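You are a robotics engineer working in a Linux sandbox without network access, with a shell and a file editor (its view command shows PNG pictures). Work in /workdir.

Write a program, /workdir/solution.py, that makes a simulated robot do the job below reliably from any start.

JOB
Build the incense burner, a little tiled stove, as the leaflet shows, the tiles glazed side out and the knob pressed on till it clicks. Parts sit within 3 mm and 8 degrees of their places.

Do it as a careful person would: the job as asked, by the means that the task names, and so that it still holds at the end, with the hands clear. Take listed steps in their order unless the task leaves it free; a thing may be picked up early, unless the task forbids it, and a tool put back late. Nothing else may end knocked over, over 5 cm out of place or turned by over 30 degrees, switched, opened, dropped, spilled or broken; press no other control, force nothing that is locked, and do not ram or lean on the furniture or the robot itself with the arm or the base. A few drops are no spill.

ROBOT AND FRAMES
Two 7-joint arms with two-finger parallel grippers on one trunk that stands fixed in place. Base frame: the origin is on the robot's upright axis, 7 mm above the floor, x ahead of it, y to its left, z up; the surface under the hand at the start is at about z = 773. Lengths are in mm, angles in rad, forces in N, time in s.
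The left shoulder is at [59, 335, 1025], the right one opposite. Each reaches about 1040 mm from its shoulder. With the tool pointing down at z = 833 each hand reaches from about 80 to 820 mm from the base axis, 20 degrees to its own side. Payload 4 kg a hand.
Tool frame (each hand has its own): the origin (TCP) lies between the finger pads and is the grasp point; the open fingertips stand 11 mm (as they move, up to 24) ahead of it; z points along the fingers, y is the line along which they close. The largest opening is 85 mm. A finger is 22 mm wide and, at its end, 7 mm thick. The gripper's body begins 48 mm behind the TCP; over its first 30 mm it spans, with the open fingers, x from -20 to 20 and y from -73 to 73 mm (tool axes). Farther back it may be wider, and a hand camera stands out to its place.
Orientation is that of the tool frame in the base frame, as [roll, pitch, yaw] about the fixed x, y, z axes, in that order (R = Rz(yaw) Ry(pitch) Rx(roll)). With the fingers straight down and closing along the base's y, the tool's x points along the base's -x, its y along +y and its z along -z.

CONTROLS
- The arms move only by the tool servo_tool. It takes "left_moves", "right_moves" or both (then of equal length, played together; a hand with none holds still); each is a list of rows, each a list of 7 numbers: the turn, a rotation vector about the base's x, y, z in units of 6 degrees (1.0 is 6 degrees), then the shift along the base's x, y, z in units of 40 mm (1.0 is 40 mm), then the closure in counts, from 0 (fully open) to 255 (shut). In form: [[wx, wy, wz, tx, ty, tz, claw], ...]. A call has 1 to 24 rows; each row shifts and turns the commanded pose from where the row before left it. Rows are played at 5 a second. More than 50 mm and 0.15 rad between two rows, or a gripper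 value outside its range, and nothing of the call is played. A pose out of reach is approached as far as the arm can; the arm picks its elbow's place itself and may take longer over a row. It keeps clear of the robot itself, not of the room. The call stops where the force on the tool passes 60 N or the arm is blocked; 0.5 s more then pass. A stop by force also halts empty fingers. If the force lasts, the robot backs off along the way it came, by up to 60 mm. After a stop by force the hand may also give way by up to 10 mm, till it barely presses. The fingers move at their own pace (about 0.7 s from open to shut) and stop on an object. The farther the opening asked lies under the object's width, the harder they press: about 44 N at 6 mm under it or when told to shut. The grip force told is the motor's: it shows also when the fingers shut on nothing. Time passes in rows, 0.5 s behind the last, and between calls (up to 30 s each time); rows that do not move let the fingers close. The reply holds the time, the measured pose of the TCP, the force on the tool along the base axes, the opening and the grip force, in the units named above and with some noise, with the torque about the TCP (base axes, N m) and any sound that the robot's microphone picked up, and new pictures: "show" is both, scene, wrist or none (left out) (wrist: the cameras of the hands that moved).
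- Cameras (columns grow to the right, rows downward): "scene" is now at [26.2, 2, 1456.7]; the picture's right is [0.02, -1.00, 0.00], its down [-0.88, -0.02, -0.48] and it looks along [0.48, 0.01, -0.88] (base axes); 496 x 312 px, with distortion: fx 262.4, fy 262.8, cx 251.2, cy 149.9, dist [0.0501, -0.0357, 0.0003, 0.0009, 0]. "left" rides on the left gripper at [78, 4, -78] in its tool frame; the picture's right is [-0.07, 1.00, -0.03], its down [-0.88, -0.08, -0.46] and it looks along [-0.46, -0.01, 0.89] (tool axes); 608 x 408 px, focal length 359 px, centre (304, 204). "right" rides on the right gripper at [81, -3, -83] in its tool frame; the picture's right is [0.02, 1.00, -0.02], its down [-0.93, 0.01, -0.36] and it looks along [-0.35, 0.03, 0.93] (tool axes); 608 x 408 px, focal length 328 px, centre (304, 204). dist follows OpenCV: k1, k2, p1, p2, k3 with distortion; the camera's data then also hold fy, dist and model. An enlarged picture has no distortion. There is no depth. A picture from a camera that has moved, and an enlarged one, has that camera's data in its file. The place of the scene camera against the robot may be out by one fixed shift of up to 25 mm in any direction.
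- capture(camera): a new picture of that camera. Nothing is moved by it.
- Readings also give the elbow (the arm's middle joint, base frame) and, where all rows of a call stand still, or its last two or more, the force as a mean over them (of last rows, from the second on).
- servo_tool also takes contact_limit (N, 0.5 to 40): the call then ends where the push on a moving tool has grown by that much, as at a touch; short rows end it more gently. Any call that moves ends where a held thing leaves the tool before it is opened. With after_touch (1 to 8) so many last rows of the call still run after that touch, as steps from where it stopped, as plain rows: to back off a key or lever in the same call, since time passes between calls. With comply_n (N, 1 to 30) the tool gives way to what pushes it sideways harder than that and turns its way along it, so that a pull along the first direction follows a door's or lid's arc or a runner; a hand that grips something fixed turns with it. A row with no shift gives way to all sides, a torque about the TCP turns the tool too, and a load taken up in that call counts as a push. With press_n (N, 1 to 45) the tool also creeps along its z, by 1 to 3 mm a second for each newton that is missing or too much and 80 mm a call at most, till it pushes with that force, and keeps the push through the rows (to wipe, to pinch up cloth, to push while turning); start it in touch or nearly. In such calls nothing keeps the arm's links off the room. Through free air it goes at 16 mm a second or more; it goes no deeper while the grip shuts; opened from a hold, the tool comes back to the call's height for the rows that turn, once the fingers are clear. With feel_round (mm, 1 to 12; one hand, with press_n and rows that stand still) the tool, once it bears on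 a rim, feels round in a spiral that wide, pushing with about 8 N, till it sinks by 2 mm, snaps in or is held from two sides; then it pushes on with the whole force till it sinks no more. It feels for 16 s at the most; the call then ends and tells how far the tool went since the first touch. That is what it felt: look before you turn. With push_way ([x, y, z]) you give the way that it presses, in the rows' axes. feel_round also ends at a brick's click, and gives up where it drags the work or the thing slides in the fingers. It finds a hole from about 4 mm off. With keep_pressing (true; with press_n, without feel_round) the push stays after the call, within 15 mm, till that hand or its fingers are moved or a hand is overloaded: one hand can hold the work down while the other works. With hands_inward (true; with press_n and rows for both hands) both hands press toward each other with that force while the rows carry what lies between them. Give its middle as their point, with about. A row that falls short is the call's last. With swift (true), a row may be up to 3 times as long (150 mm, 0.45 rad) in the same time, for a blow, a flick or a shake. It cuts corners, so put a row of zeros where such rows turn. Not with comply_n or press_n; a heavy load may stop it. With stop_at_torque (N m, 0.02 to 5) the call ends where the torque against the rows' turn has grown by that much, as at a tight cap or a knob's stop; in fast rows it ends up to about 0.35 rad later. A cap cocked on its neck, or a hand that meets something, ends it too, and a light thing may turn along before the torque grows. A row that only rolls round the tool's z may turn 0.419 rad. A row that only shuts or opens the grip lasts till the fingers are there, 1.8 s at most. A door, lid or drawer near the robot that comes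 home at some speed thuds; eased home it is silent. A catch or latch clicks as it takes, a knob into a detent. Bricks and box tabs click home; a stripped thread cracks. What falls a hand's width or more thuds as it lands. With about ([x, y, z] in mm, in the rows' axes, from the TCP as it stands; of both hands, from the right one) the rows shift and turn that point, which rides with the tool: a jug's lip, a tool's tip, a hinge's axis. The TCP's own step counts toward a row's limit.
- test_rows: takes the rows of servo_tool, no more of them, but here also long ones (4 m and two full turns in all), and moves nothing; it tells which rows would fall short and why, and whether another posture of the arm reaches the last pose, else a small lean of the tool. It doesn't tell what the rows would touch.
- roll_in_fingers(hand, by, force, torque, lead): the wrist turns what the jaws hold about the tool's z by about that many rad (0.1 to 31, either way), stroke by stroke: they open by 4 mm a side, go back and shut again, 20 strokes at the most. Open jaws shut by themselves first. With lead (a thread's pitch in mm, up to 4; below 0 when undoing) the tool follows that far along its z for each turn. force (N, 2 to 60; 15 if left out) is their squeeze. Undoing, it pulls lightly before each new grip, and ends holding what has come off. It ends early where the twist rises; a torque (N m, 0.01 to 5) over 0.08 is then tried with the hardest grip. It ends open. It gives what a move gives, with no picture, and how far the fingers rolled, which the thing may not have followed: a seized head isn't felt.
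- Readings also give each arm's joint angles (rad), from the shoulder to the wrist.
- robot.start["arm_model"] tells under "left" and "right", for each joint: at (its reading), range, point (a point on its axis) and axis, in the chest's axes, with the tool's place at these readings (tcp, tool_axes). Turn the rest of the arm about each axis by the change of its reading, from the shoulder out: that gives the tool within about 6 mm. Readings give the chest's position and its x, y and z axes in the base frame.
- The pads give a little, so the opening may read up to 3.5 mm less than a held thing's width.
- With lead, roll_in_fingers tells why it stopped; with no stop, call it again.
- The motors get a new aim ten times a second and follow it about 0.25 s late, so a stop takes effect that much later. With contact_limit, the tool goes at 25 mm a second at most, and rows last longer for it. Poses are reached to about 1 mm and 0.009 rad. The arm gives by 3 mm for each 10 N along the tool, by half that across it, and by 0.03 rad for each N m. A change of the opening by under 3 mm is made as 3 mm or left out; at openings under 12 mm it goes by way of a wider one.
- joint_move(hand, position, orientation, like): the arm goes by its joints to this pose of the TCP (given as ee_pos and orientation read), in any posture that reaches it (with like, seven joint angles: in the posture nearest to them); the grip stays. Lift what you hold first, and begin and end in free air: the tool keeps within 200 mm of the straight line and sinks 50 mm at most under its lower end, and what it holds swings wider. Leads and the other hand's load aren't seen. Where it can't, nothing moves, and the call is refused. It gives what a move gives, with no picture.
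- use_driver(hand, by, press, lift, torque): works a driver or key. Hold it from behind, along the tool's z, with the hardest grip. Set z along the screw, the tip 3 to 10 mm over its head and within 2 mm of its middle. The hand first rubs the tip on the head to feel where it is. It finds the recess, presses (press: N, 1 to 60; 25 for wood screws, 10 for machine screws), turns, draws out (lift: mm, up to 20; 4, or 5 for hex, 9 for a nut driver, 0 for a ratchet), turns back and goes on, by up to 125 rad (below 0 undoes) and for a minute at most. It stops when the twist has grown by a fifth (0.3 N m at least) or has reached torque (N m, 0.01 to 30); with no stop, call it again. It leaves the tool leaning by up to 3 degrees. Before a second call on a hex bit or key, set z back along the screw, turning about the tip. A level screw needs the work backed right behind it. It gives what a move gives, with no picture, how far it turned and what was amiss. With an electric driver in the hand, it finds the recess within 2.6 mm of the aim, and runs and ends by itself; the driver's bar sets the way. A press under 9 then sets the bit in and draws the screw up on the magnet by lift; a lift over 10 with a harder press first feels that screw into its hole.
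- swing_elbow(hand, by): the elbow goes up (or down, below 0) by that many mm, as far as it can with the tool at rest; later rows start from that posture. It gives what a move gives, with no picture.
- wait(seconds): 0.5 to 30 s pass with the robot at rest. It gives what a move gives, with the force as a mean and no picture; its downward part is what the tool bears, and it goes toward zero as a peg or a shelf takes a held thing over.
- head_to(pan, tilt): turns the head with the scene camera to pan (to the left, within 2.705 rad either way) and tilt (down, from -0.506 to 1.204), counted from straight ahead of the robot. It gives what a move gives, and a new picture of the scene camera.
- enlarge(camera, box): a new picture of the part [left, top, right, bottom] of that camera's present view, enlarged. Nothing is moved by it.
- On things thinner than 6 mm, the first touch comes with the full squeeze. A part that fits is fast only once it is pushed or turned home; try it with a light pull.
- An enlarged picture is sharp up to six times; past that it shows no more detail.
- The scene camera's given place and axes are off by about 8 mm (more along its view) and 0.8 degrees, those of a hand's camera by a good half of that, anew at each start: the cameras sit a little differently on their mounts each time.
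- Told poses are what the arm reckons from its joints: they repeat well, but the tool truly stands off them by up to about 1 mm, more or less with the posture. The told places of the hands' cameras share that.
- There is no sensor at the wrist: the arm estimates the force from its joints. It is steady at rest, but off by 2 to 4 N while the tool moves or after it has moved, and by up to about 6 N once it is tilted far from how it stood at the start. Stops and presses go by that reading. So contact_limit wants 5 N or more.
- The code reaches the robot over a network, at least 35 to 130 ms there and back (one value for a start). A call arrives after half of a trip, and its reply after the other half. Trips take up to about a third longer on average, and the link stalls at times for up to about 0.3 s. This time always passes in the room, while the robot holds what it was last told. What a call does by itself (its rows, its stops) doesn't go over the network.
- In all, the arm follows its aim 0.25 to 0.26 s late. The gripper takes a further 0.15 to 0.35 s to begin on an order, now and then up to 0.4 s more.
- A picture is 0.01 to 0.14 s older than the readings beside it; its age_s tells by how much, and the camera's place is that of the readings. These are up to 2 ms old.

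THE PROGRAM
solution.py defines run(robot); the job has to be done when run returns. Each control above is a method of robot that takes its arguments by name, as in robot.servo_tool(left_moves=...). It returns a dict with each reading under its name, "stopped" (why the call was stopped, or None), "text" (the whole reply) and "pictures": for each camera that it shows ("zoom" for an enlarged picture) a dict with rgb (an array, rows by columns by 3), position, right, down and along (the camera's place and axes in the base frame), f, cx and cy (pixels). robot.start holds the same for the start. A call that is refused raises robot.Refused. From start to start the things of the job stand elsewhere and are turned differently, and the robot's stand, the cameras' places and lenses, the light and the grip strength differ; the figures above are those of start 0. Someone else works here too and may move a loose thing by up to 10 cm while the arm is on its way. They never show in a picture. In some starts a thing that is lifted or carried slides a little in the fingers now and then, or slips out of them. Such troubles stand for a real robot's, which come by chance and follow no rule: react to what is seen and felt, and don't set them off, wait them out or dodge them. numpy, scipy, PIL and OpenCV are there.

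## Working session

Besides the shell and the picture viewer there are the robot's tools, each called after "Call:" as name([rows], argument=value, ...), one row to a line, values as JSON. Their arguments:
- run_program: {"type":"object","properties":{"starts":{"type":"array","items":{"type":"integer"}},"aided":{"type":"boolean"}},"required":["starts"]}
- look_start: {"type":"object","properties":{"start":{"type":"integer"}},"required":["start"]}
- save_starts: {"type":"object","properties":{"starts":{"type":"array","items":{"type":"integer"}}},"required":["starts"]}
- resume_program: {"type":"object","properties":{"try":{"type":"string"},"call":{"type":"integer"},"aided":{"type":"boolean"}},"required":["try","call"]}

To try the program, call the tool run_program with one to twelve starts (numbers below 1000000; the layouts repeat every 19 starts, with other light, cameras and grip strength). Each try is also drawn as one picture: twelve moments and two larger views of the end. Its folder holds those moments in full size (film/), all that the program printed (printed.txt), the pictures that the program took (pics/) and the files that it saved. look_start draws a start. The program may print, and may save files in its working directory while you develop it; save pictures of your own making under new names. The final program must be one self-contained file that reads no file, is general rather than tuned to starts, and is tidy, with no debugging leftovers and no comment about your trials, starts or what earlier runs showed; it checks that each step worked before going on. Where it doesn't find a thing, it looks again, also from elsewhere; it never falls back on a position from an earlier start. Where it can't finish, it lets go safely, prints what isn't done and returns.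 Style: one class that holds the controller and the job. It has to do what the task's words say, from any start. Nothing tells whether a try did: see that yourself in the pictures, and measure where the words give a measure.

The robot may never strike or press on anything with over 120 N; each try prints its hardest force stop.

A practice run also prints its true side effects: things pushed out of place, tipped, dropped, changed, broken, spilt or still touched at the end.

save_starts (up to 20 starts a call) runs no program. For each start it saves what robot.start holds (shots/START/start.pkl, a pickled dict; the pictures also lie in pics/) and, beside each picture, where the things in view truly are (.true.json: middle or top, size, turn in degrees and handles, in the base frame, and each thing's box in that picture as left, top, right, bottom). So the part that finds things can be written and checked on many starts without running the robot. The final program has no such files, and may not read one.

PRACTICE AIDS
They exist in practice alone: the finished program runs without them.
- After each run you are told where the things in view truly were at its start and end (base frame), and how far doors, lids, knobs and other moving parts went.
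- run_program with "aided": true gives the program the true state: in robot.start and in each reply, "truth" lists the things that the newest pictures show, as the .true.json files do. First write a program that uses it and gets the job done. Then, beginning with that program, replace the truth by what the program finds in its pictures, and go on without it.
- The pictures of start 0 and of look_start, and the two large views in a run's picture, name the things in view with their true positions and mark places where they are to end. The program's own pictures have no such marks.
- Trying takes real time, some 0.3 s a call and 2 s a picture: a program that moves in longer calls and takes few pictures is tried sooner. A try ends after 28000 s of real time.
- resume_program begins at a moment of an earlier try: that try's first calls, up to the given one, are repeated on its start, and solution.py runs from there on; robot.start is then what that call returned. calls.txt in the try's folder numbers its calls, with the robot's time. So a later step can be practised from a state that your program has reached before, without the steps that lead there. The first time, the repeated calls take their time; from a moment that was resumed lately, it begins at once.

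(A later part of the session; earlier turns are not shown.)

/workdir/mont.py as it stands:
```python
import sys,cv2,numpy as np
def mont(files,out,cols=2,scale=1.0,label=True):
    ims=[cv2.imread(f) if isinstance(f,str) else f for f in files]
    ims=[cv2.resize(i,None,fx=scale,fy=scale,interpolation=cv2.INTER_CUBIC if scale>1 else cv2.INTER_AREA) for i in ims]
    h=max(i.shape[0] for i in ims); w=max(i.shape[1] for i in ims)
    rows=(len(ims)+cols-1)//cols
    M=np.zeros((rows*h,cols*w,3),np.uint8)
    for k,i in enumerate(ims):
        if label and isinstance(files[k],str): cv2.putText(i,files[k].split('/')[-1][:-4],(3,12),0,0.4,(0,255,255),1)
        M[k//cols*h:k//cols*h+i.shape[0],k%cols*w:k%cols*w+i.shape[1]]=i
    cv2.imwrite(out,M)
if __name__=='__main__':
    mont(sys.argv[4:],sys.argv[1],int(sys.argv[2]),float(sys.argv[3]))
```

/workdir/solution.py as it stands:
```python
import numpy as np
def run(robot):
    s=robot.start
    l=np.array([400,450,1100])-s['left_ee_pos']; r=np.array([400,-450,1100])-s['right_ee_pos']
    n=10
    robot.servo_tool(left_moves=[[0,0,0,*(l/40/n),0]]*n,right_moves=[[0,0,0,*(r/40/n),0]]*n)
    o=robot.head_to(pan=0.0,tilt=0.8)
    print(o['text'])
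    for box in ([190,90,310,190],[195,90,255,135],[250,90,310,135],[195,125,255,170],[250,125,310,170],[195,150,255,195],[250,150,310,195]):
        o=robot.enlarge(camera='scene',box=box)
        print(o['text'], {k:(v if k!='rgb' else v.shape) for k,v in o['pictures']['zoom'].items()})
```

View /workdir/tmp/a.png

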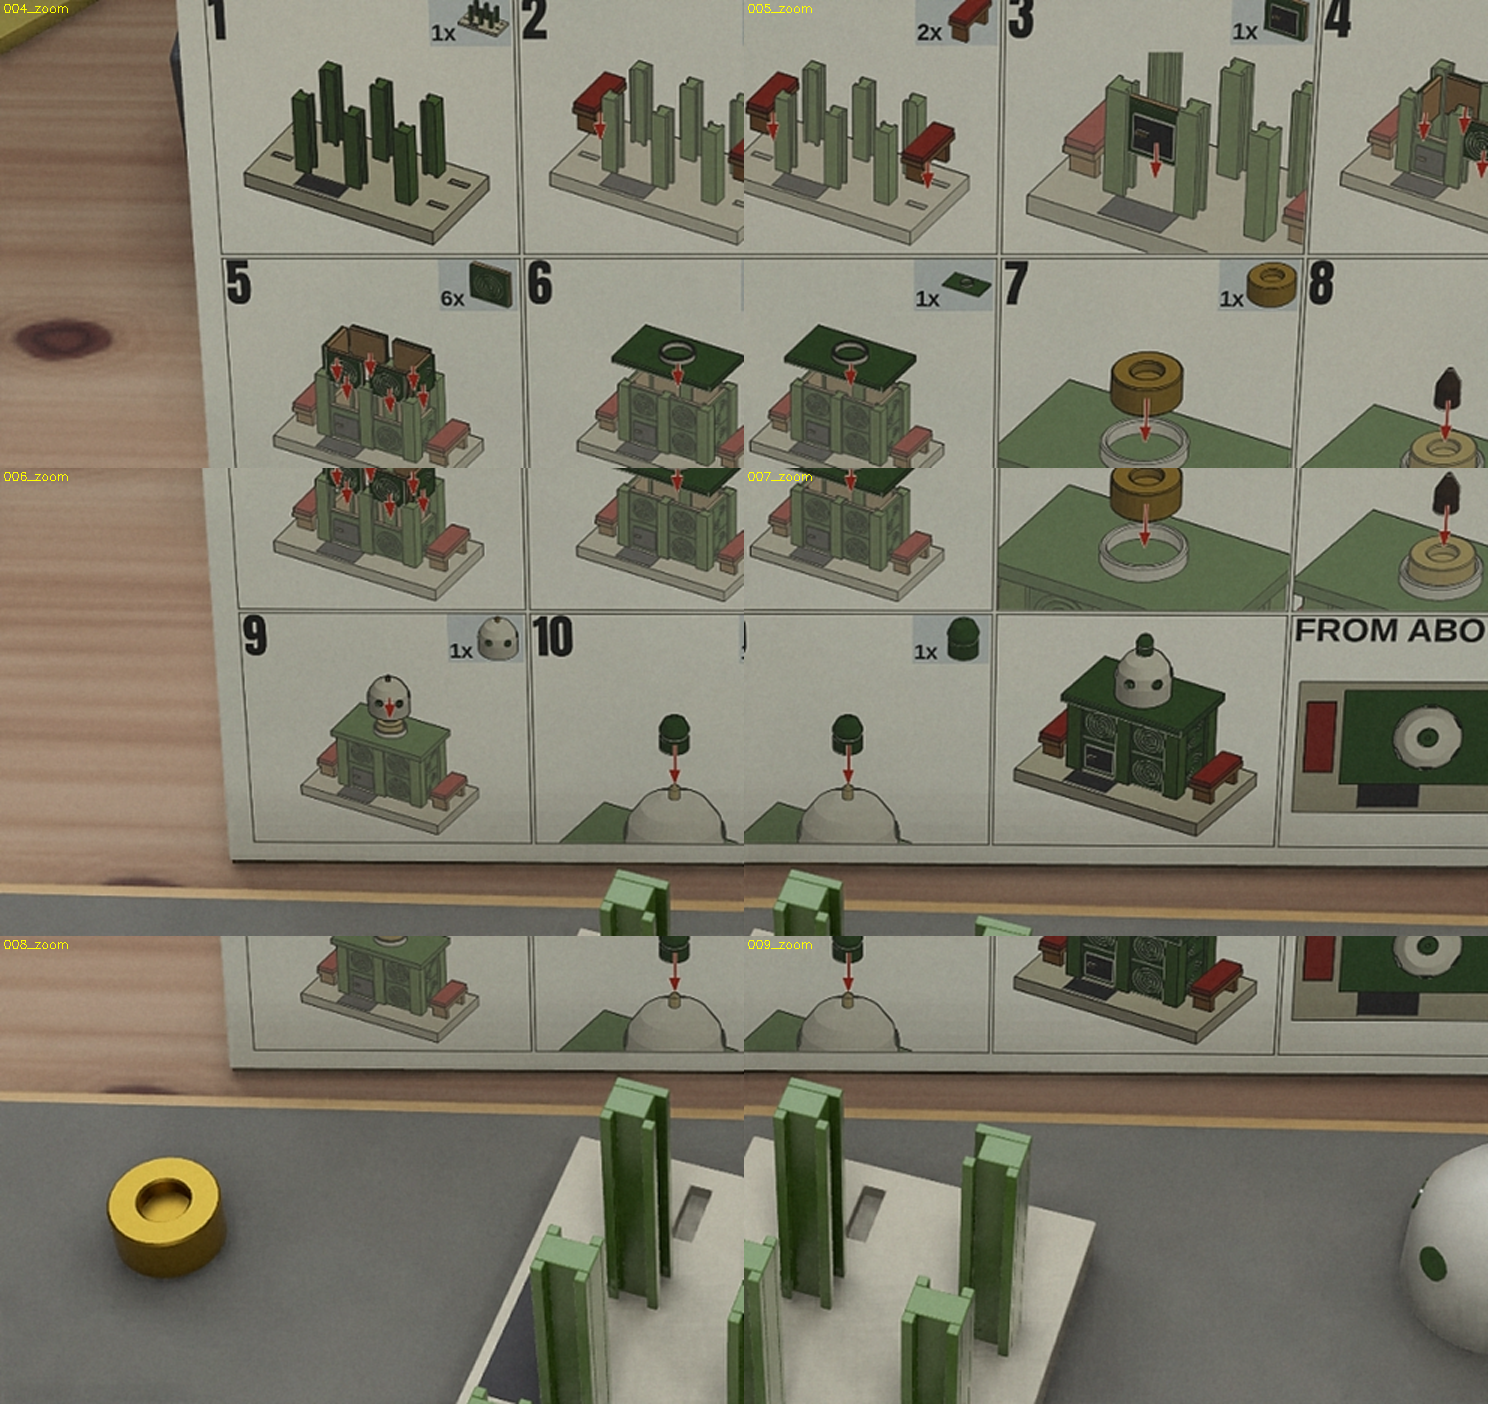

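```bash
cd /workdir; python3 - <<'E'
import json,pickle,cv2,numpy as np
from mont import mont
ims=[]
for s in range(9):
    d=json.load(open(f'shots/{s}/pics/000_scene.true.json'))
    print('start',s)
    for t in d['things']:
        if 'tile' not in t['name']: print('  ',t['name'],t['centre'],t['size'],t['yaw'],t['tilt'],t['foot_top_z'])
    print('   tiles',[(t['name'][0],int(t['centre'][0]),int(t['centre'][1]),int(t['yaw']),t['tilt']) for t in d['things'] if 'tile' in t['name']], [t['size'] for t in d['things'] if 'tile' in t['name']][:2])
    p=pickle.load(open(f'shots/{s}/start.pkl','rb'))
    for c in ('left','right'):
        pic=p['pictures'][c]
        print('   ',c,np.round(np.array(pic['position'])-p[c+'_ee_pos'],1),pic['along'],pic['f'],pic['rgb'].shape, p[c+'_ee_pos'])
    ims.append(p['pictures']['scene']['rgb'][:,:,::-1].copy())
mont(ims,'tmp/a.png',3,1.0)
E
```

```text
start 0
   model stove frame [490.0, 16.0, 831.0] [208.0, 112.0, 99.0] 161.0 0 [781.0, 880.0]
   model bench [519.0, 258.0, 798.0] [23.0, 61.0, 33.0] -3.0 0 [781.0, 815.0]
   model bench [590.0, -389.0, 798.0] [23.0, 61.0, 33.0] 32.0 0 [781.0, 815.0]
   stove cornice [603.0, 349.0, 794.0] [135.0, 80.0, 24.0] 130.0 0 [781.0, 806.0]
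   tiles [('f', 395, -204, 87, 0), ('s', 399, 254, 82, 0), ('s', 403, 315, 71, 0), ('s', 399, -137, 87, 0), ('s', 417, 175, 87, 0), ('s', 391, -270, 87, 0), ('s', 485, 171, 87, 0), ('s', 462, 245, 89, 0), ('s', 493, 304, 87, 0), ('s', 448, -136, 78, 0), ('s', 464, -208, 87, 0), ('s', 460, -274, 87, 0)] [[45.0, 9.0, 41.0], [45.0, 8.0, 41.0]]
    left [-77.5   3.5  78.8] [ 0.4615 -0.0049 -0.8871] 359.0 (408, 608, 3) [409.9, 208.1, 1091.4]
    right [-80.3  -2.6  81.2] [ 0.3547  0.0309 -0.9344] 327.8 (408, 608, 3) [487.1, -241.6, 1037.5]
start 1
   model stove frame [532.0, 72.0, 843.0] [210.0, 113.0, 100.0] -29.0 0 [793.0, 893.0]
   model bench [398.0, 447.0, 810.0] [24.0, 61.0, 34.0] -61.0 0 [793.0, 827.0]
   model bench [495.0, -332.0, 810.0] [24.0, 61.0, 34.0] 97.0 0 [793.0, 827.0]
   stove cornice [596.0, 412.0, 806.0] [136.0, 81.0, 25.0] 159.0 0 [793.0, 818.0]
   tiles [('f', 471, -168, -85, 0), ('s', 433, 281, 95, 0), ('s', 427, 348, 95, 0), ('s', 465, -101, 95, 0), ('s', 439, 214, -85, 0), ('s', 476, -235, 95, 0), ('s', 508, 220, 95, 0), ('s', 502, 287, 95, 0), ('s', 496, 354, 95, 0), ('s', 550, -88, 93, 0), ('s', 539, -162, -84, 0), ('s', 545, -229, 95, 0)] [[45.0, 9.0, 42.0], [45.0, 8.0, 42.0]]
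    left [-76.5  -4.4  77.5] [ 0.4256 -0.0122 -0.9048] 317.6 (408, 608, 3) [437.1, 142.9, 1106.2]
    right [-75.8  -2.3  77.2] [ 0.3826  0.0498 -0.9226] 340.4 (408, 608, 3) [488.6, -237.7, 1072.0]
start 2
   model stove frame [473.0, 27.0, 829.0] [209.0, 113.0, 100.0] -102.0 0 [779.0, 879.0]
   model bench [335.0, 424.0, 796.0] [24.0, 61.0, 34.0] -141.0 0 [779.0, 813.0]
   model bench [495.0, -289.0, 796.0] [24.0, 61.0, 34.0] -111.0 0 [779.0, 813.0]
   stove cornice [521.0, 285.0, 791.0] [136.0, 81.0, 25.0] 25.0 0 [779.0, 804.0]
   tiles [('f', 383, 172, 95, 0), ('s', 309, 233, 95, 0), ('s', 303, 300, 95, 0), ('s', 341, -149, 95, 0), ('s', 347, -216, 95, 0), ('s', 371, -272, 96, 0), ('s', 314, 166, 95, 0), ('s', 355, 247, -76, 0), ('s', 372, 306, 95, 0), ('s', 381, -139, 114, 0), ('s', 416, -210, 95, 0), ('s', 422, -277, 95, 0)] [[45.0, 9.0, 42.0], [45.0, 8.0, 42.0]]
    left [-78.8   2.7  79.6] [ 0.3607  0.0338 -0.932 ] 329.7 (408, 608, 3) [439.0, 136.5, 1134.4]
    right [-77.2   0.9  79.4] [ 0.4014 -0.0569 -0.9141] 325.4 (408, 608, 3) [414.2, -199.9, 1096.9]
start 3
   model stove frame [400.0, 83.0, 839.0] [207.0, 111.0, 99.0] 175.0 0 [790.0, 889.0]
   model bench [251.0, 436.0, 807.0] [23.0, 61.0, 33.0] -144.0 0 [790.0, 823.0]
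   model bench [310.0, -301.0, 807.0] [23.0, 61.0, 33.0] -85.0 0 [790.0, 823.0]
   stove cornice [438.0, 427.0, 802.0] [135.0, 80.0, 24.0] -76.0 0 [790.0, 815.0]
   tiles [('f', 302, -149, -86, 0), ('s', 269, 295, 94, 0), ('s', 264, 361, 94, 0), ('s', 297, -82, 94, 0), ('s', 274, 229, -86, 0), ('s', 307, -215, 94, 0), ('s', 342, 234, 94, 0), ('s', 337, 300, 94, 0), ('s', 333, 366, 94, 0), ('s', 365, -77, 94, 0), ('s', 370, -144, 94, 0), ('s', 397, -199, 89, 0)] [[45.0, 9.0, 41.0], [45.0, 8.0, 41.0]]
    left [-78.6  -4.   78.4] [ 0.4409  0.0175 -0.8974] 334.8 (408, 608, 3) [494.8, 225.0, 1040.0]
    right [-81.8   2.2  74.3] [ 0.4481 -0.0674 -0.8914] 334.6 (408, 608, 3) [357.4, -117.8, 1145.4]
start 4
   model stove frame [507.0, 146.0, 840.0] [202.0, 109.0, 96.0] -87.0 0 [792.0, 889.0]
   model bench [340.0, 574.0, 809.0] [23.0, 59.0, 32.0] -64.0 0 [792.0, 825.0]
   model bench [480.0, -196.0, 809.0] [23.0, 59.0, 32.0] 1.0 0 [792.0, 825.0]
   stove cornice [527.0, 437.0, 804.0] [131.0, 78.0, 24.0] 160.0 0 [792.0, 816.0]
   tiles [('f', 433, 311, 94, 0), ('s', 387, 364, 110, 0), ('s', 387, 298, 103, 0), ('s', 358, 436, -86, 0), ('s', 372, -79, 78, 0), ('s', 395, -112, 95, 0), ('s', 387, 3, -86, 0), ('s', 429, 376, 94, 0), ('s', 425, 440, 95, 0), ('s', 454, 7, 94, 0), ('s', 458, -58, 94, 0), ('s', 462, -122, 94, 0)] [[44.0, 9.0, 40.0], [44.0, 8.0, 40.0]]
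    left [-81.4  -6.9  78.8] [ 0.4779  0.0491 -0.877 ] 330.6 (408, 608, 3) [393.3, 239.2, 1137.3]
    right [-72.4  -3.1  74.7] [ 0.4924 -0.0499 -0.8689] 359.8 (408, 608, 3) [446.5, -108.0, 1129.9]
start 5
   model stove frame [563.0, 46.0, 831.0] [199.0, 107.0, 95.0] -80.0 0 [784.0, 879.0]
   model bench [433.0, 368.0, 796.0] [22.0, 58.0, 32.0] 78.0 12 [774.0, 817.0]
   model bench [568.0, -345.0, 800.0] [22.0, 58.0, 32.0] 85.0 0 [784.0, 816.0]
   stove cornice [588.0, 405.0, 796.0] [129.0, 77.0, 23.0] 133.0 0 [784.0, 807.0]
   tiles [('f', 451, -170, 87, 0), ('s', 469, 236, 86, 0), ('s', 429, 305, 100, 0), ('s', 419, -109, 85, 0), ('s', 413, -173, 85, 0), ('s', 408, -236, 85, 0), ('s', 490, 180, 86, 0), ('s', 515, 248, 85, 0), ('s', 501, 300, 85, 0), ('s', 461, -100, 69, 0), ('s', 444, 190, 85, 0), ('s', 452, -250, 96, 0)] [[43.0, 8.0, 39.0], [43.0, 8.0, 39.0]]
    left [-76.1   5.   80.3] [ 0.4371 -0.0312 -0.8988] 331.7 (408, 608, 3) [496.4, 220.5, 1051.5]
    right [-83.    1.7  80.3] [ 0.4181 -0.068  -0.9059] 304.4 (408, 608, 3) [439.3, -134.1, 1045.8]
start 6
   model stove frame [416.0, 38.0, 830.0] [212.0, 114.0, 101.0] -102.0 0 [780.0, 881.0]
   model bench [272.0, 76.0, 797.0] [24.0, 62.0, 34.0] -140.0 0 [780.0, 814.0]
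   model bench [283.0, -319.0, 797.0] [24.0, 62.0, 34.0] 159.0 0 [780.0, 814.0]
   stove cornice [482.0, 317.0, 793.0] [138.0, 82.0, 25.0] -126.0 0 [780.0, 805.0]
   incense dish [439.0, -125.0, 789.0] [36.0, 36.0, 18.0] -132.0 0 [780.0, 798.0]
   incense cone [383.0, -236.0, 792.0] [14.0, 14.0, 24.0] 131.0 0 [780.0, 804.0]
   tiles [('f', 342, -129, 85, 0), ('s', 306, 263, 85, 0), ('s', 328, 314, 86, 0), ('s', 273, -123, 85, 0), ('s', 370, 189, 85, 0), ('s', 353, 251, 81, 0), ('s', 382, 325, 85, 0), ('s', 300, 195, 85, 0), ('s', 317, -185, 85, 0), ('s', 331, -264, 85, 0)] [[46.0, 9.0, 42.0], [46.0, 8.0, 42.0]]
    left [-81.2  -6.8  77.7] [ 0.3869 -0.0463 -0.921 ] 359.6 (408, 608, 3) [415.3, 197.0, 1128.2]
    right [-76.4   0.4  81.5] [ 0.3688  0.0218 -0.9292] 359.1 (408, 608, 3) [434.3, -151.8, 1084.0]
start 7
   model stove frame [532.0, 140.0, 833.0] [200.0, 108.0, 96.0] -101.0 0 [785.0, 880.0]
   model bench [412.0, 257.0, 801.0] [23.0, 59.0, 32.0] -61.0 0 [785.0, 817.0]
   model bench [394.0, -258.0, 801.0] [23.0, 59.0, 32.0] 172.0 0 [785.0, 817.0]
   stove cornice [593.0, 429.0, 797.0] [131.0, 78.0, 24.0] 175.0 0 [785.0, 809.0]
   tiles [('f', 472, -121, 92, 0), ('s', 391, 372, 92, 0), ('s', 411, 430, 102, 0), ('s', 402, 5, 92, 0), ('s', 387, -59, 88, 0), ('s', 406, -123, 92, 0), ('s', 477, 294, 80, 0), ('s', 431, 377, 102, 0), ('s', 455, 438, 92, 0), ('s', 468, 7, 91, 0), ('s', 448, -62, 94, 0), ('s', 393, 308, -90, 0)] [[43.0, 9.0, 40.0], [43.0, 8.0, 40.0]]
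    left [-76.4  -1.7  79. ] [ 0.4091  0.0575 -0.9106] 365.7 (408, 608, 3) [402.0, 223.7, 1138.1]
    right [-78.9   1.7  78.4] [ 0.3643 -0.0595 -0.9293] 324.2 (408, 608, 3) [422.8, -181.4, 1090.1]
start 8
   model stove frame [351.0, 112.0, 842.0] [200.0, 107.0, 95.0] 4.0 0 [795.0, 890.0]
   model bench [358.0, 461.0, 811.0] [23.0, 58.0, 32.0] 68.0 0 [795.0, 827.0]
   model bench [465.0, -322.0, 802.0] [23.0, 58.0, 32.0] -1.0 0 [786.0, 818.0]
   stove cornice [431.0, 344.0, 806.0] [130.0, 77.0, 24.0] -171.0 0 [795.0, 818.0]
   incense dish [256.0, -185.0, 801.0] [34.0, 34.0, 17.0] -2.0 29 [785.0, 818.0]
   incense cone [463.0, -84.0, 806.0] [13.0, 13.0, 23.0] -98.0 0 [795.0, 817.0]
   tiles [('f', 343, 416, -84, 0), ('s', 266, 286, 94, 0), ('s', 287, -15, 94, 0), ('s', 292, -79, 94, 0), ('s', 296, -143, 94, 0), ('s', 355, 286, 106, 0), ('s', 307, 356, 101, 0), ('s', 353, -10, 94, 0), ('s', 357, -74, 93, 0), ('s', 362, -138, 94, 0)] [[43.0, 8.0, 40.0], [43.0, 8.0, 40.0]]
    left [-77.8   4.4  78. ] [ 0.4564 -0.0093 -0.8897] 320.8 (408, 608, 3) [412.4, 205.4, 1133.8]
    right [-81.   -5.1  79.1] [ 0.4558 -0.0207 -0.8898] 299.6 (408, 608, 3) [370.7, -68.4, 1132.6]
```

View /workdir/tmp/a.png

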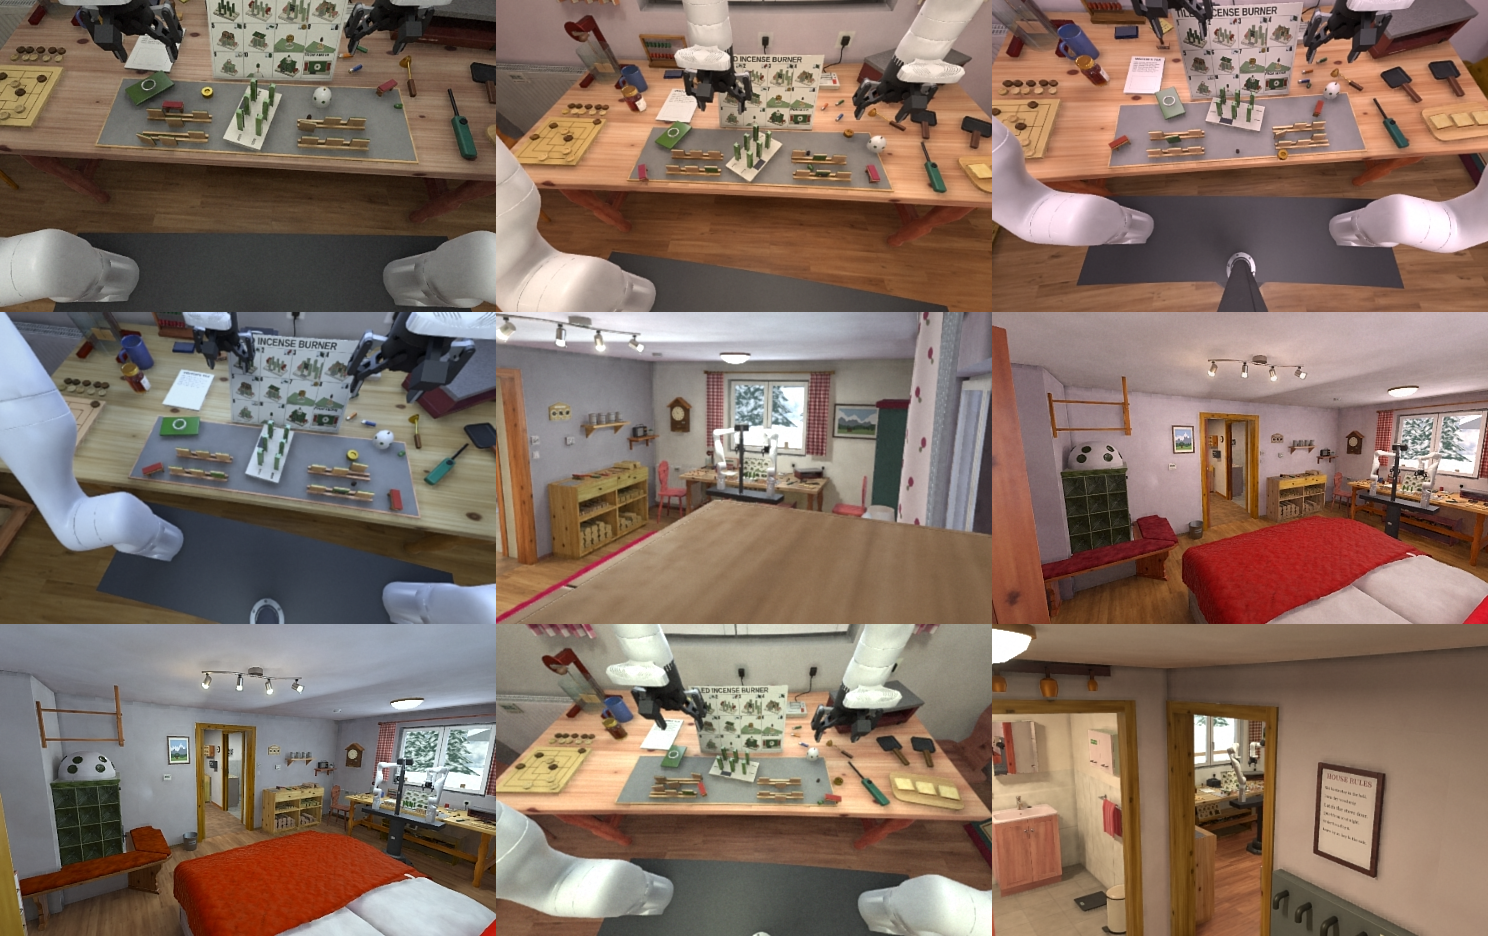

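```bash
cd /workdir; python3 - <<'E'
import json,pickle,cv2,numpy as np
from mont import mont
ims=[]
for s in (4,5,6,8):
    p=pickle.load(open(f'shots/{s}/start.pkl','rb'))
    for c in ('left','right'):
        ims.append(p['pictures'][c]['rgb'][::-1,::-1,::-1].copy())
    print([k for k in p.keys() if 'head' in k], p['pictures']['scene']['position'])
    for c in ('left','right'):
        d=json.load(open(f'shots/{s}/pics/000_{c}.true.json'))
        print([(t['name'],t['centre'],t['size']) for t in d['things'] if t['name'] not in('stove tile','model bench','model stove frame','fire door tile','stove cornice')], [k for k in d])
mont(ims,'tmp/a.png',2,1.0)
E
```

```text
[] [-4254.  -2049.3  2007. ]
[] ['time_s', 'things']
[] ['time_s', 'things']
[] [-3604.4 -1333.4  1726.2]
[] ['time_s', 'things']
[] ['time_s', 'things']
[] [-3697.6 -1323.5  1775.5]
[('incense dish', [439.0, -125.0, 789.0], [36.0, 36.0, 18.0]), ('incense cone', [383.0, -236.0, 792.0], [14.0, 14.0, 24.0])] ['time_s', 'things']
[('incense dish', [439.0, -125.0, 789.0], [36.0, 36.0, 18.0]), ('incense cone', [383.0, -236.0, 792.0], [14.0, 14.0, 24.0])] ['time_s', 'things']
[] [-4304.9  3437.2  2198.9]
[('incense dish', [256.0, -185.0, 801.0], [34.0, 34.0, 17.0]), ('incense cone', [463.0, -84.0, 806.0], [13.0, 13.0, 23.0])] ['time_s', 'things']
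[('incense dish', [256.0, -185.0, 801.0], [34.0, 34.0, 17.0]), ('incense cone', [463.0, -84.0, 806.0], [13.0, 13.0, 23.0])] ['time_s', 'things']
```

View /workdir/tmp/a.png

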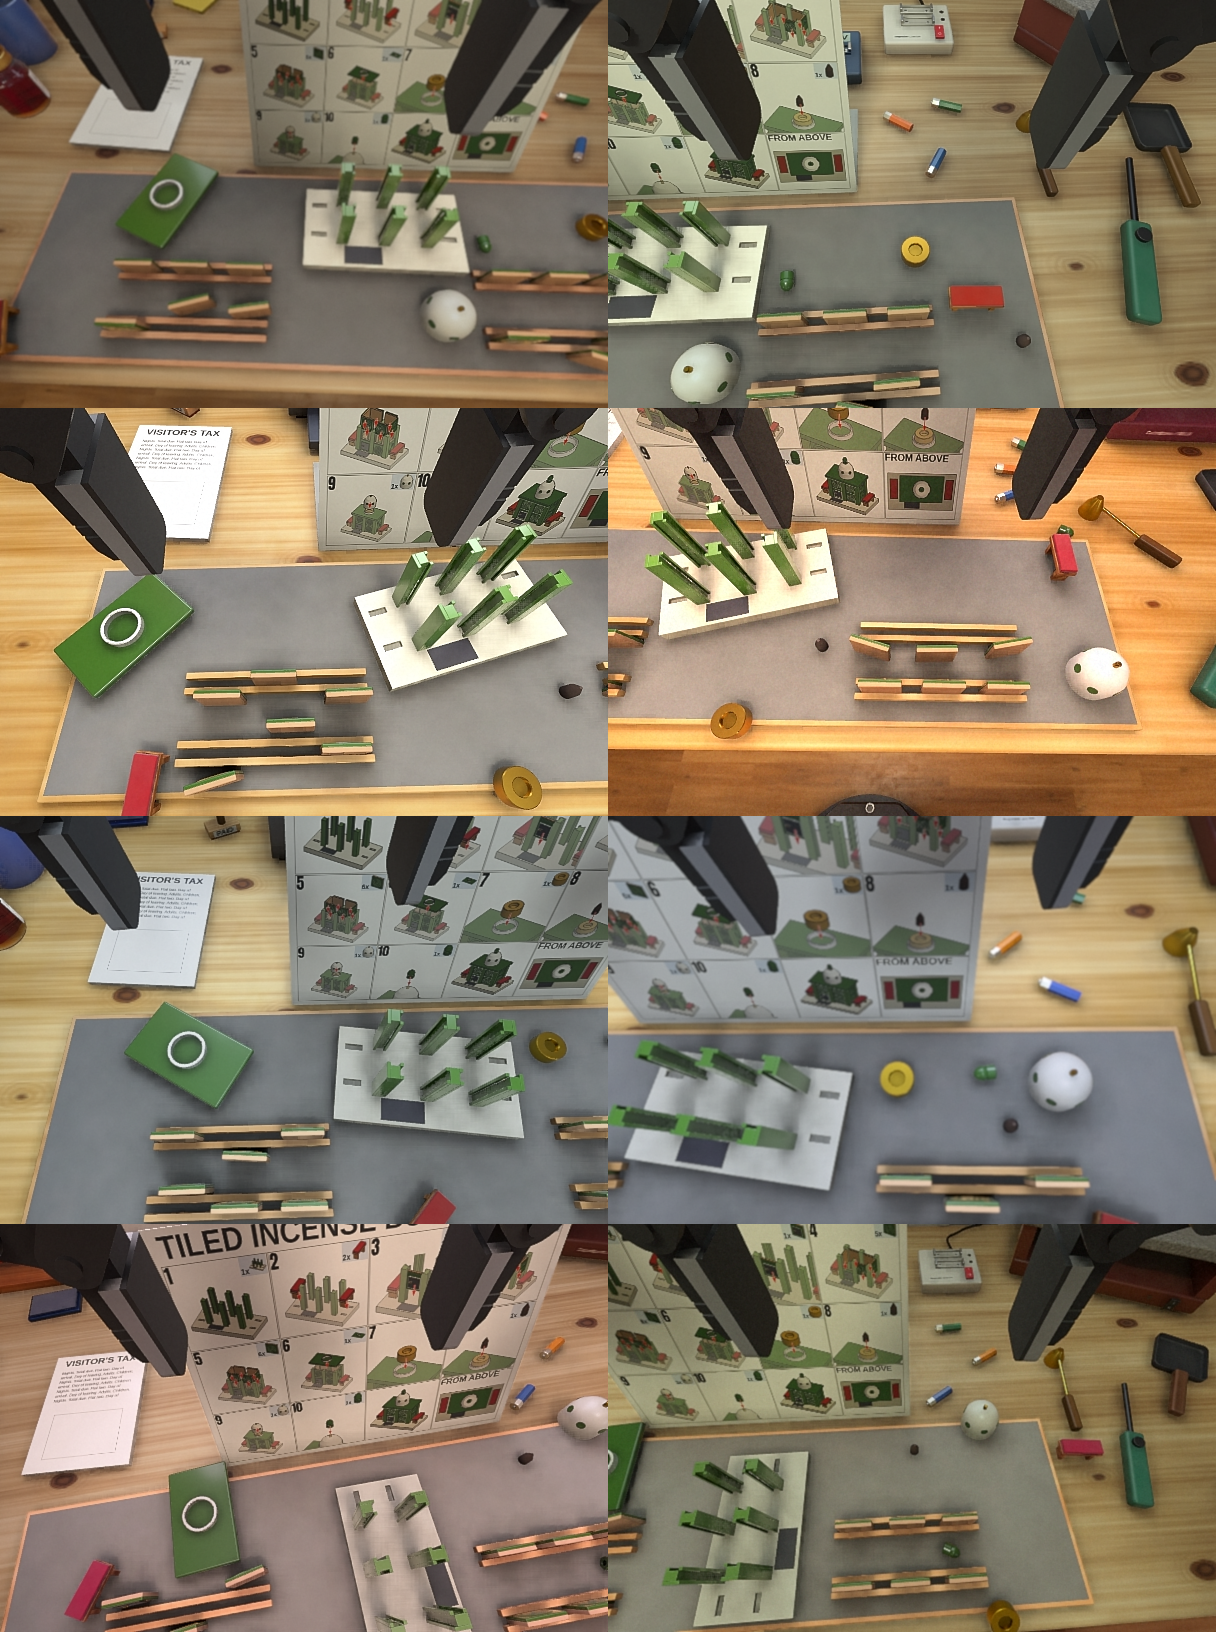

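```bash
cd /workdir; cat > base0.py <<'E'
import pickle, time
import numpy as np
from scipy.spatial.transform import Rotation as Rot
DOWN=np.diag([-1.,1.,-1.])
def rz(a): return Rot.from_rotvec([0,0,a]).as_matrix()
def ry(a): return Rot.from_rotvec([0,a,0]).as_matrix()
def rx(a): return Rot.from_rotvec([a,0,0]).as_matrix()
class B:
    def __init__(s,robot):
        s.r=robot; s.st=robot.start; s.claw={'left':0,'right':0}; s.log=[]
        s.yaw={'left':0.,'right':0.}; s.tilt={'left':np.zeros(2),'right':np.zeros(2)}
    def pose(s,h):
        return np.array(s.st[h+'_ee_pos'],float),Rot.from_euler('xyz',s.st[h+'_orientation']).as_matrix()
    def ori(s,yaw,t=(0,0)): return rz(yaw)@DOWN@ry(t[0])@rx(t[1])
    def go(s,h,p,yaw=None,t=(0,0),claw=None,step=45,**kw):
        p0,R0=s.pose(h); p=np.array(p,float); t=np.array(t,float)
        if yaw is None: yaw=s.yaw[h]
        if claw is not None: s.claw[h]=claw
        n=int(max(1,np.ceil(np.linalg.norm(p-p0)/step),np.ceil((abs(yaw-s.yaw[h])+np.linalg.norm(t-s.tilt[h]))/0.13)))
        rows=[];Rp=R0
        for k in range(1,n+1):
            R=s.ori(s.yaw[h]+(yaw-s.yaw[h])*k/n,s.tilt[h]+(t-s.tilt[h])*k/n)
            w=Rot.from_matrix(R@Rp.T).as_rotvec(); Rp=R
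            rows.append([*map(float,w/np.radians(6)),*map(float,(p-p0)/n/40),s.claw[h]])
        s.yaw[h]=yaw; s.tilt[h]=t
        for i in range(0,n,24):
            s.st=s.r.servo_tool(**{h+'_moves':rows[i:i+24]},**kw)
            if s.st['stopped']: print('STOP',s.st['stopped']); break
        q,R=s.pose(h)
        print(h,'go',np.round(p,1),'err',np.round(q-p,2),np.round(Rot.from_matrix(R@s.ori(yaw,t).T).as_rotvec(),4),'F',s.st[h+'_contact_force'],'gap',s.st[h+'_finger_gap'],'q',s.st[h+'_joint angles'],'t',s.st['time_s'])
    def pic(s,h,box=None,tag=''):
        o=s.r.capture(camera=h) if box is None else s.r.enlarge(camera=h,box=[int(b) for b in box])
        p=dict(o['pictures'][h if box is None else 'zoom'])
        if h+'_ee_pos' in o: s.st=o
        p.update(hand=h,tag=tag,ee=s.st[h+'_ee_pos'],ori=s.st[h+'_orientation'],gap=s.st[h+'_finger_gap'],q=s.st[h+'_joint angles'],truth=o.get('truth'),keys=[k for k in o])
        s.log.append(p); return p
    def zoom(s,h,P,k,tag=''):
        c=[x for x in s.log if x['hand']==h and x['cx']==304][-1]
        d=np.array(P)-c['position']; u=c['cx']+c['f']*(d@c['right'])/(d@c['along']); v=c['cy']+c['f']*(d@c['down'])/(d@c['along'])
        w,hh=304/k,204/k
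        u=np.clip(u,w,608-w); v=np.clip(v,hh,408-hh)
        return s.pic(h,[u-w,v-hh,u+w,v+hh],tag)
    def save(s,name='log.pkl'): pickle.dump(s.log,open(name,'wb'))
E
cat > exp.py <<'E'
def run(robot):
    b=B(robot); t0=time.time()
    b.go('right',[480,-330,1050],-0.6)
    b.go('left',[520,16,1000],0.0)
    p=b.pic('left'); print(p['keys'], [t['name'] for t in p['truth']])
    b.zoom('left',[490,16,850],2)
    b.go('left',[490+70,-8,930],-0.33)
    b.pic('left'); b.zoom('left',[490,16,880],1.6)
    b.go('left',[490+25,16+72,930],1.24)
    b.pic('left'); b.zoom('left',[490,16,880],1.6)
    b.go('left',[519,300,900],1.57)
    b.pic('left'); b.zoom('left',[519,258,800],3)
    b.go('left',[580,349,900],0.4)
    p=b.pic('left'); print([t['name'] for t in p['truth']]); b.zoom('left',[603,349,800],2)
    b.go('left',[450,330,1000],1.0)
    b.go('right',[540,-170,900],-0.3)
    p=b.pic('right'); print(p['truth']); b.zoom('right',[555,-175,810],3)
    b.go('right',[520,-400,870],-0.6)
    p=b.pic('right'); print([t['name'] for t in p['truth']]); b.zoom('right',[520,-400,790],4)
    b.go('right',[400,-204,880],-3.14)
    b.pic('right'); b.zoom('right',[395,-204,802],3)
    b.save(); print(time.time()-t0)
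E
cat base0.py exp.py > solution.py
```

```text
(no output)
```

Call:
run_program(starts=[0], aided=true)

```text
start 0: the program ran to its end; ended at 24 s after 26 calls; force stops 0; side effects: none; picture: runs/004_start0/film.png
truly, at the start (base frame, mm): model stove frame middle [490.0, 16.0, 831.0], turned 161.0 degrees; model bench middle [519.0, 258.0, 798.0], turned -3.0 degrees; model bench middle [590.0, -389.0, 798.0], turned 32.0 degrees; fire door tile middle [395.0, -204.0, 802.0], turned 87.0 degrees; stove tile middle [399.0, 254.0, 802.0], turned 82.0 degrees; stove tile middle [403.0, 315.0, 802.0], turned 71.0 degrees; stove tile middle [399.0, -137.0, 802.0], turned 87.0 degrees; stove tile middle [417.0, 175.0, 802.0], turned 87.0 degrees; stove tile middle [391.0, -270.0, 802.0], turned 87.0 degrees; stove tile middle [485.0, 171.0, 802.0], turned 87.0 degrees; stove tile middle [462.0, 245.0, 802.0], turned 89.0 degrees; stove tile middle [493.0, 304.0, 802.0], turned 87.0 degrees; stove tile middle [448.0, -136.0, 802.0], turned 78.0 degrees; stove tile middle [464.0, -208.0, 802.0], turned 87.0 degrees; stove tile middle [460.0, -274.0, 802.0], turned 87.0 degrees; stove cornice middle [603.0, 349.0, 794.0], turned 130.0 degrees
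truly, at the end (base frame, mm): model stove frame middle [490.0, 16.0, 831.0], turned 161.0 degrees; model bench middle [519.0, 258.0, 798.0], turned -3.0 degrees; model bench middle [590.0, -389.0, 798.0], turned 32.0 degrees; fire door tile middle [395.0, -204.0, 802.0], turned 87.0 degrees; stove tile middle [399.0, 254.0, 802.0], turned 82.0 degrees; stove tile middle [403.0, 315.0, 802.0], turned 71.0 degrees; stove tile middle [399.0, -137.0, 802.0], turned 87.0 degrees; stove tile middle [417.0, 175.0, 802.0], turned 87.0 degrees; stove tile middle [391.0, -270.0, 802.0], turned 87.0 degrees; stove tile middle [485.0, 171.0, 802.0], turned 87.0 degrees; stove tile middle [462.0, 245.0, 802.0], turned 89.0 degrees; stove tile middle [493.0, 304.0, 802.0], turned 87.0 degrees; stove tile middle [448.0, -136.0, 802.0], turned 78.0 degrees; stove tile middle [464.0, -208.0, 802.0], turned 87.0 degrees; stove tile middle [460.0, -274.0, 802.0], turned 87.0 degrees; stove cornice middle [603.0, 349.0, 794.0], turned 130.0 degrees
.0, -389.0, 798.0], 'size': [23.0, 61.0, 33.0], 'yaw': 32.0, 'tilt': 0, 'foot_top_z': [781.0, 815.0]}, {'name': 'fire door tile', 'centre': [395.0, -204.0, 802.0], 'size': [45.0, 9.0, 41.0], 'yaw': 87.0, 'tilt': 0, 'foot_top_z': [781.0, 823.0]}, {'name': 'stove tile', 'centre': [399.0, 254.0, 802.0], 'size': [45.0, 8.0, 41.0], 'yaw': 82.0, 'tilt': 0, 'foot_top_z': [781.0, 823.0]}, {'name': 'stove tile', 'centre': [403.0, 315.0, 802.0], 'size': [45.0, 8.0, 41.0], 'yaw': 71.0, 'tilt': 0, 'foot_top_z': [781.0, 823.0]}, {'name': 'stove tile', 'centre': [399.0, -137.0, 802.0], 'size': [45.0, 8.0, 41.0], 'yaw': 87.0, 'tilt': 0, 'foot_top_z': [781.0, 823.0]}, {'name': 'stove tile', 'centre': [417.0, 175.0, 802.0], 'size': [45.0, 8.0, 41.0], 'yaw':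 87.0, 'tilt': 0, 'foot_top_z': [781.0, 823.0]}, {'name': 'stove tile', 'centre': [391.0, -270.0, 802.0], 'size': [45.0, 8.0, 41.0], 'yaw': 87.0, 'tilt': 0, 'foot_top_z': [781.0, 823.0]}, {'name': 'stove tile', 'centre': [485.0, 171.0, 802.0], 'size': [45.0, 8.0, 41.0], 'yaw': 87.0, 'tilt': 0, 'foot_top_z': [781.0, 823.0]}, {'name': 'stove tile', 'centre': [462.0, 245.0, 802.0], 'size': [45.0, 8.0, 41.0], 'yaw': 89.0, 'tilt': 0, 'foot_top_z': [781.0, 823.0]}, {'name': 'stove tile', 'centre': [493.0, 304.0, 802.0], 'size': [45.0, 8.0, 41.0], 'yaw': 87.0, 'tilt': 0, 'foot_top_z': [781.0, 823.0]}, {'name': 'stove tile', 'centre': [448.0, -136.0, 802.0], 'size': [45.0, 8.0, 41.0], 'yaw': 78.0, 'tilt': 0, 'foot_top_z': [781.0, 823.0]}, {'name': 'stove tile', 'centre': [464.0, -208.0, 802.0], 'size': [45.0, 8.0, 41.0], 'yaw': 87.0, 'tilt': 0, 'foot_top_z': [781.0, 823.0]}, {'name': 'stove tile', 'centre': [460.0, -274.0, 802.0], 'size': [45.0, 8.0, 41.0], 'yaw': 87.0, 'tilt': 0, 'foot_top_z': [781.0, 823.0]}, {'name': 'stove cornice', 'centre': [603.0, 349.0, 794.0], 'size': [135.0, 80.0, 24.0], 'yaw': 130.0, 'tilt': 0, 'foot_top_z': [781.0, 806.0]}]
right go [ 520. -400.  870.] err [ 0.1 -1.1  0. ] [ 0.0069  0.0001 -0.0026] F [-0.3, 1.3, 0.5] gap 85.2 q [-0.552, 0.653, -0.614, 1.686, 0.44, 0.944, 2.311] t 19.3
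['model stove frame', 'model bench', 'model bench', 'fire door tile', 'stove tile', 'stove tile', 'stove tile', 'stove tile', 'stove tile', 'stove tile', 'stove tile', 'stove tile', 'stove tile', 'stove tile', 'stove tile', 'stove cornice']
right go [ 400. -204.  880.] err [0.7 1.8 0.8] [ 0.0086 -0.002   0.0004] F [-0.8, -0.1, -1.0] gap 85.2 q [0.339, 0.358, -0.012, 2.03, -0.005, 0.75, -0.346] t 24.1
22.022342443466187
```

```bash
cd /workdir; grep -v "^\[{" runs/004_start0/printed.txt | cut -c1-420 | grep -v "^\['model"; ls runs/004_start0 runs/004_start0/pics | tr '\n' ' '; python3 mont.py tmp/a.png 3 0.85 runs/004_start0/pics/*zoom.png
```

```text
right go [ 480. -330. 1050.] err [ 0.1  0.1 -0.3] [-0.001  -0.0042 -0.0036] F [-0.4, 0.5, -1.0] gap 85.2 q [-0.503, 0.351, -0.707, 1.51, 0.23, 1.365, 2.316] t 1.6
left go [ 520.   16. 1000.] err [0.  1.  0.4] [0.0004 0.003  0.0016] F [-2.0, 0.0, -1.5] gap 85.2 q [0.3, 0.707, -0.627, 1.101, 0.393, 1.447, 2.286] t 4.1
['stopped', 'text', 'taken', 'truth', 'pictures'] ['model stove frame', 'model bench', 'model bench', 'fire door tile', 'stove tile', 'stove tile', 'stove tile', 'stove tile', 'stove tile', 'stove tile', 'stove tile', 'stove tile', 'stove tile', 'stove tile', 'stove tile', 'stove cornice']
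left go [560.  -8. 930.] err [ 0.  -0.5  0.7] [ 0.0009 -0.0024 -0.0036] F [-1.2, -1.5, -0.1] gap 85.2 q [0.323, 0.88, -0.658, 1.021, 0.503, 1.382, 2.592] t 5.4
left go [515.  88. 930.] err [ 0.1 -0.9 -2.1] [0.0002 0.0006 0.0046] F [0.1, -2.5, 0.5] gap 85.2 q [0.293, 0.616, -0.33, 1.428, 0.208, 1.133, 1.243] t 9.6
left go [519. 300. 900.] err [-1.   1.5  0. ] [-0.002  -0.0046  0.0026] F [-1.8, -1.2, 0.5] gap 85.2 q [-0.106, 0.518, -0.246, 1.688, 0.148, 0.948, 1.375] t 11.3
left go [580. 349. 900.] err [ 1.5 -0.2  0.1] [-0.0015 -0.0006 -0.0114] F [-0.4, -2.2, 0.3] gap 85.2 q [-0.333, 0.693, -0.51, 1.443, 0.356, 1.096, 2.512] t 13.8
left go [ 450.  330. 1000.] err [-1.3 -0.6 -0.1] [ 0.0073 -0.0053  0.0086] F [0.9, -2.6, -0.5] gap 85.2 q [-0.351, 0.271, -0.454, 1.73, 0.136, 1.168, 1.99] t 15.5
right go [ 540. -170.  900.] err [-0.7 -0.1 -0.1] [ 0.0006 -0.0002 -0.0006] F [-0.5, 0.1, 0.4] gap 85.2 q [-0.075, 0.703, -0.675, 1.503, 0.469, 1.103, 2.143] t 17.4
right go [ 520. -400.  870.] err [ 0.1 -1.1  0. ] [ 0.0069  0.0001 -0.0026] F [-0.3, 1.3, 0.5] gap 85.2 q [-0.552, 0.653, -0.614, 1.686, 0.44, 0.944, 2.311] t 19.3
right go [ 400. -204.  880.] err [0.7 1.8 0.8] [ 0.0086 -0.002   0.0004] F [-0.8, -0.1, -1.0] gap 85.2 q [0.339, 0.358, -0.012, 2.03, -0.005, 0.75, -0.346] t 24.1
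22.022342443466187
runs/004_start0: calls.txt film film.png log.pkl pics printed.txt solution.py  runs/004_start0/pics: 000_left.json 000_left.png 000_right.json 000_right.png 000_scene.json 000_scene.png 003_left.json 003_left.png 004_zoom.json 004_zoom.png 007_left.json 007_left.png 008_zoom.json 008_zoom.png 010_left.json 010_left.png 011_zoom.json 011_zoom.png 014_left.json 014_left.png 015_zoom.json 015_zoom.png 017_left.json 017_left.png 018_zoom.json 018_zoom.png 022_right.json 022_right.png 023_zoom.json 023_zoom.png 025_right.json 025_right.png 026_zoom.json 026_zoom.png 029_right.json 029_right.png 030_zoom.json 030_zoom.png 
```

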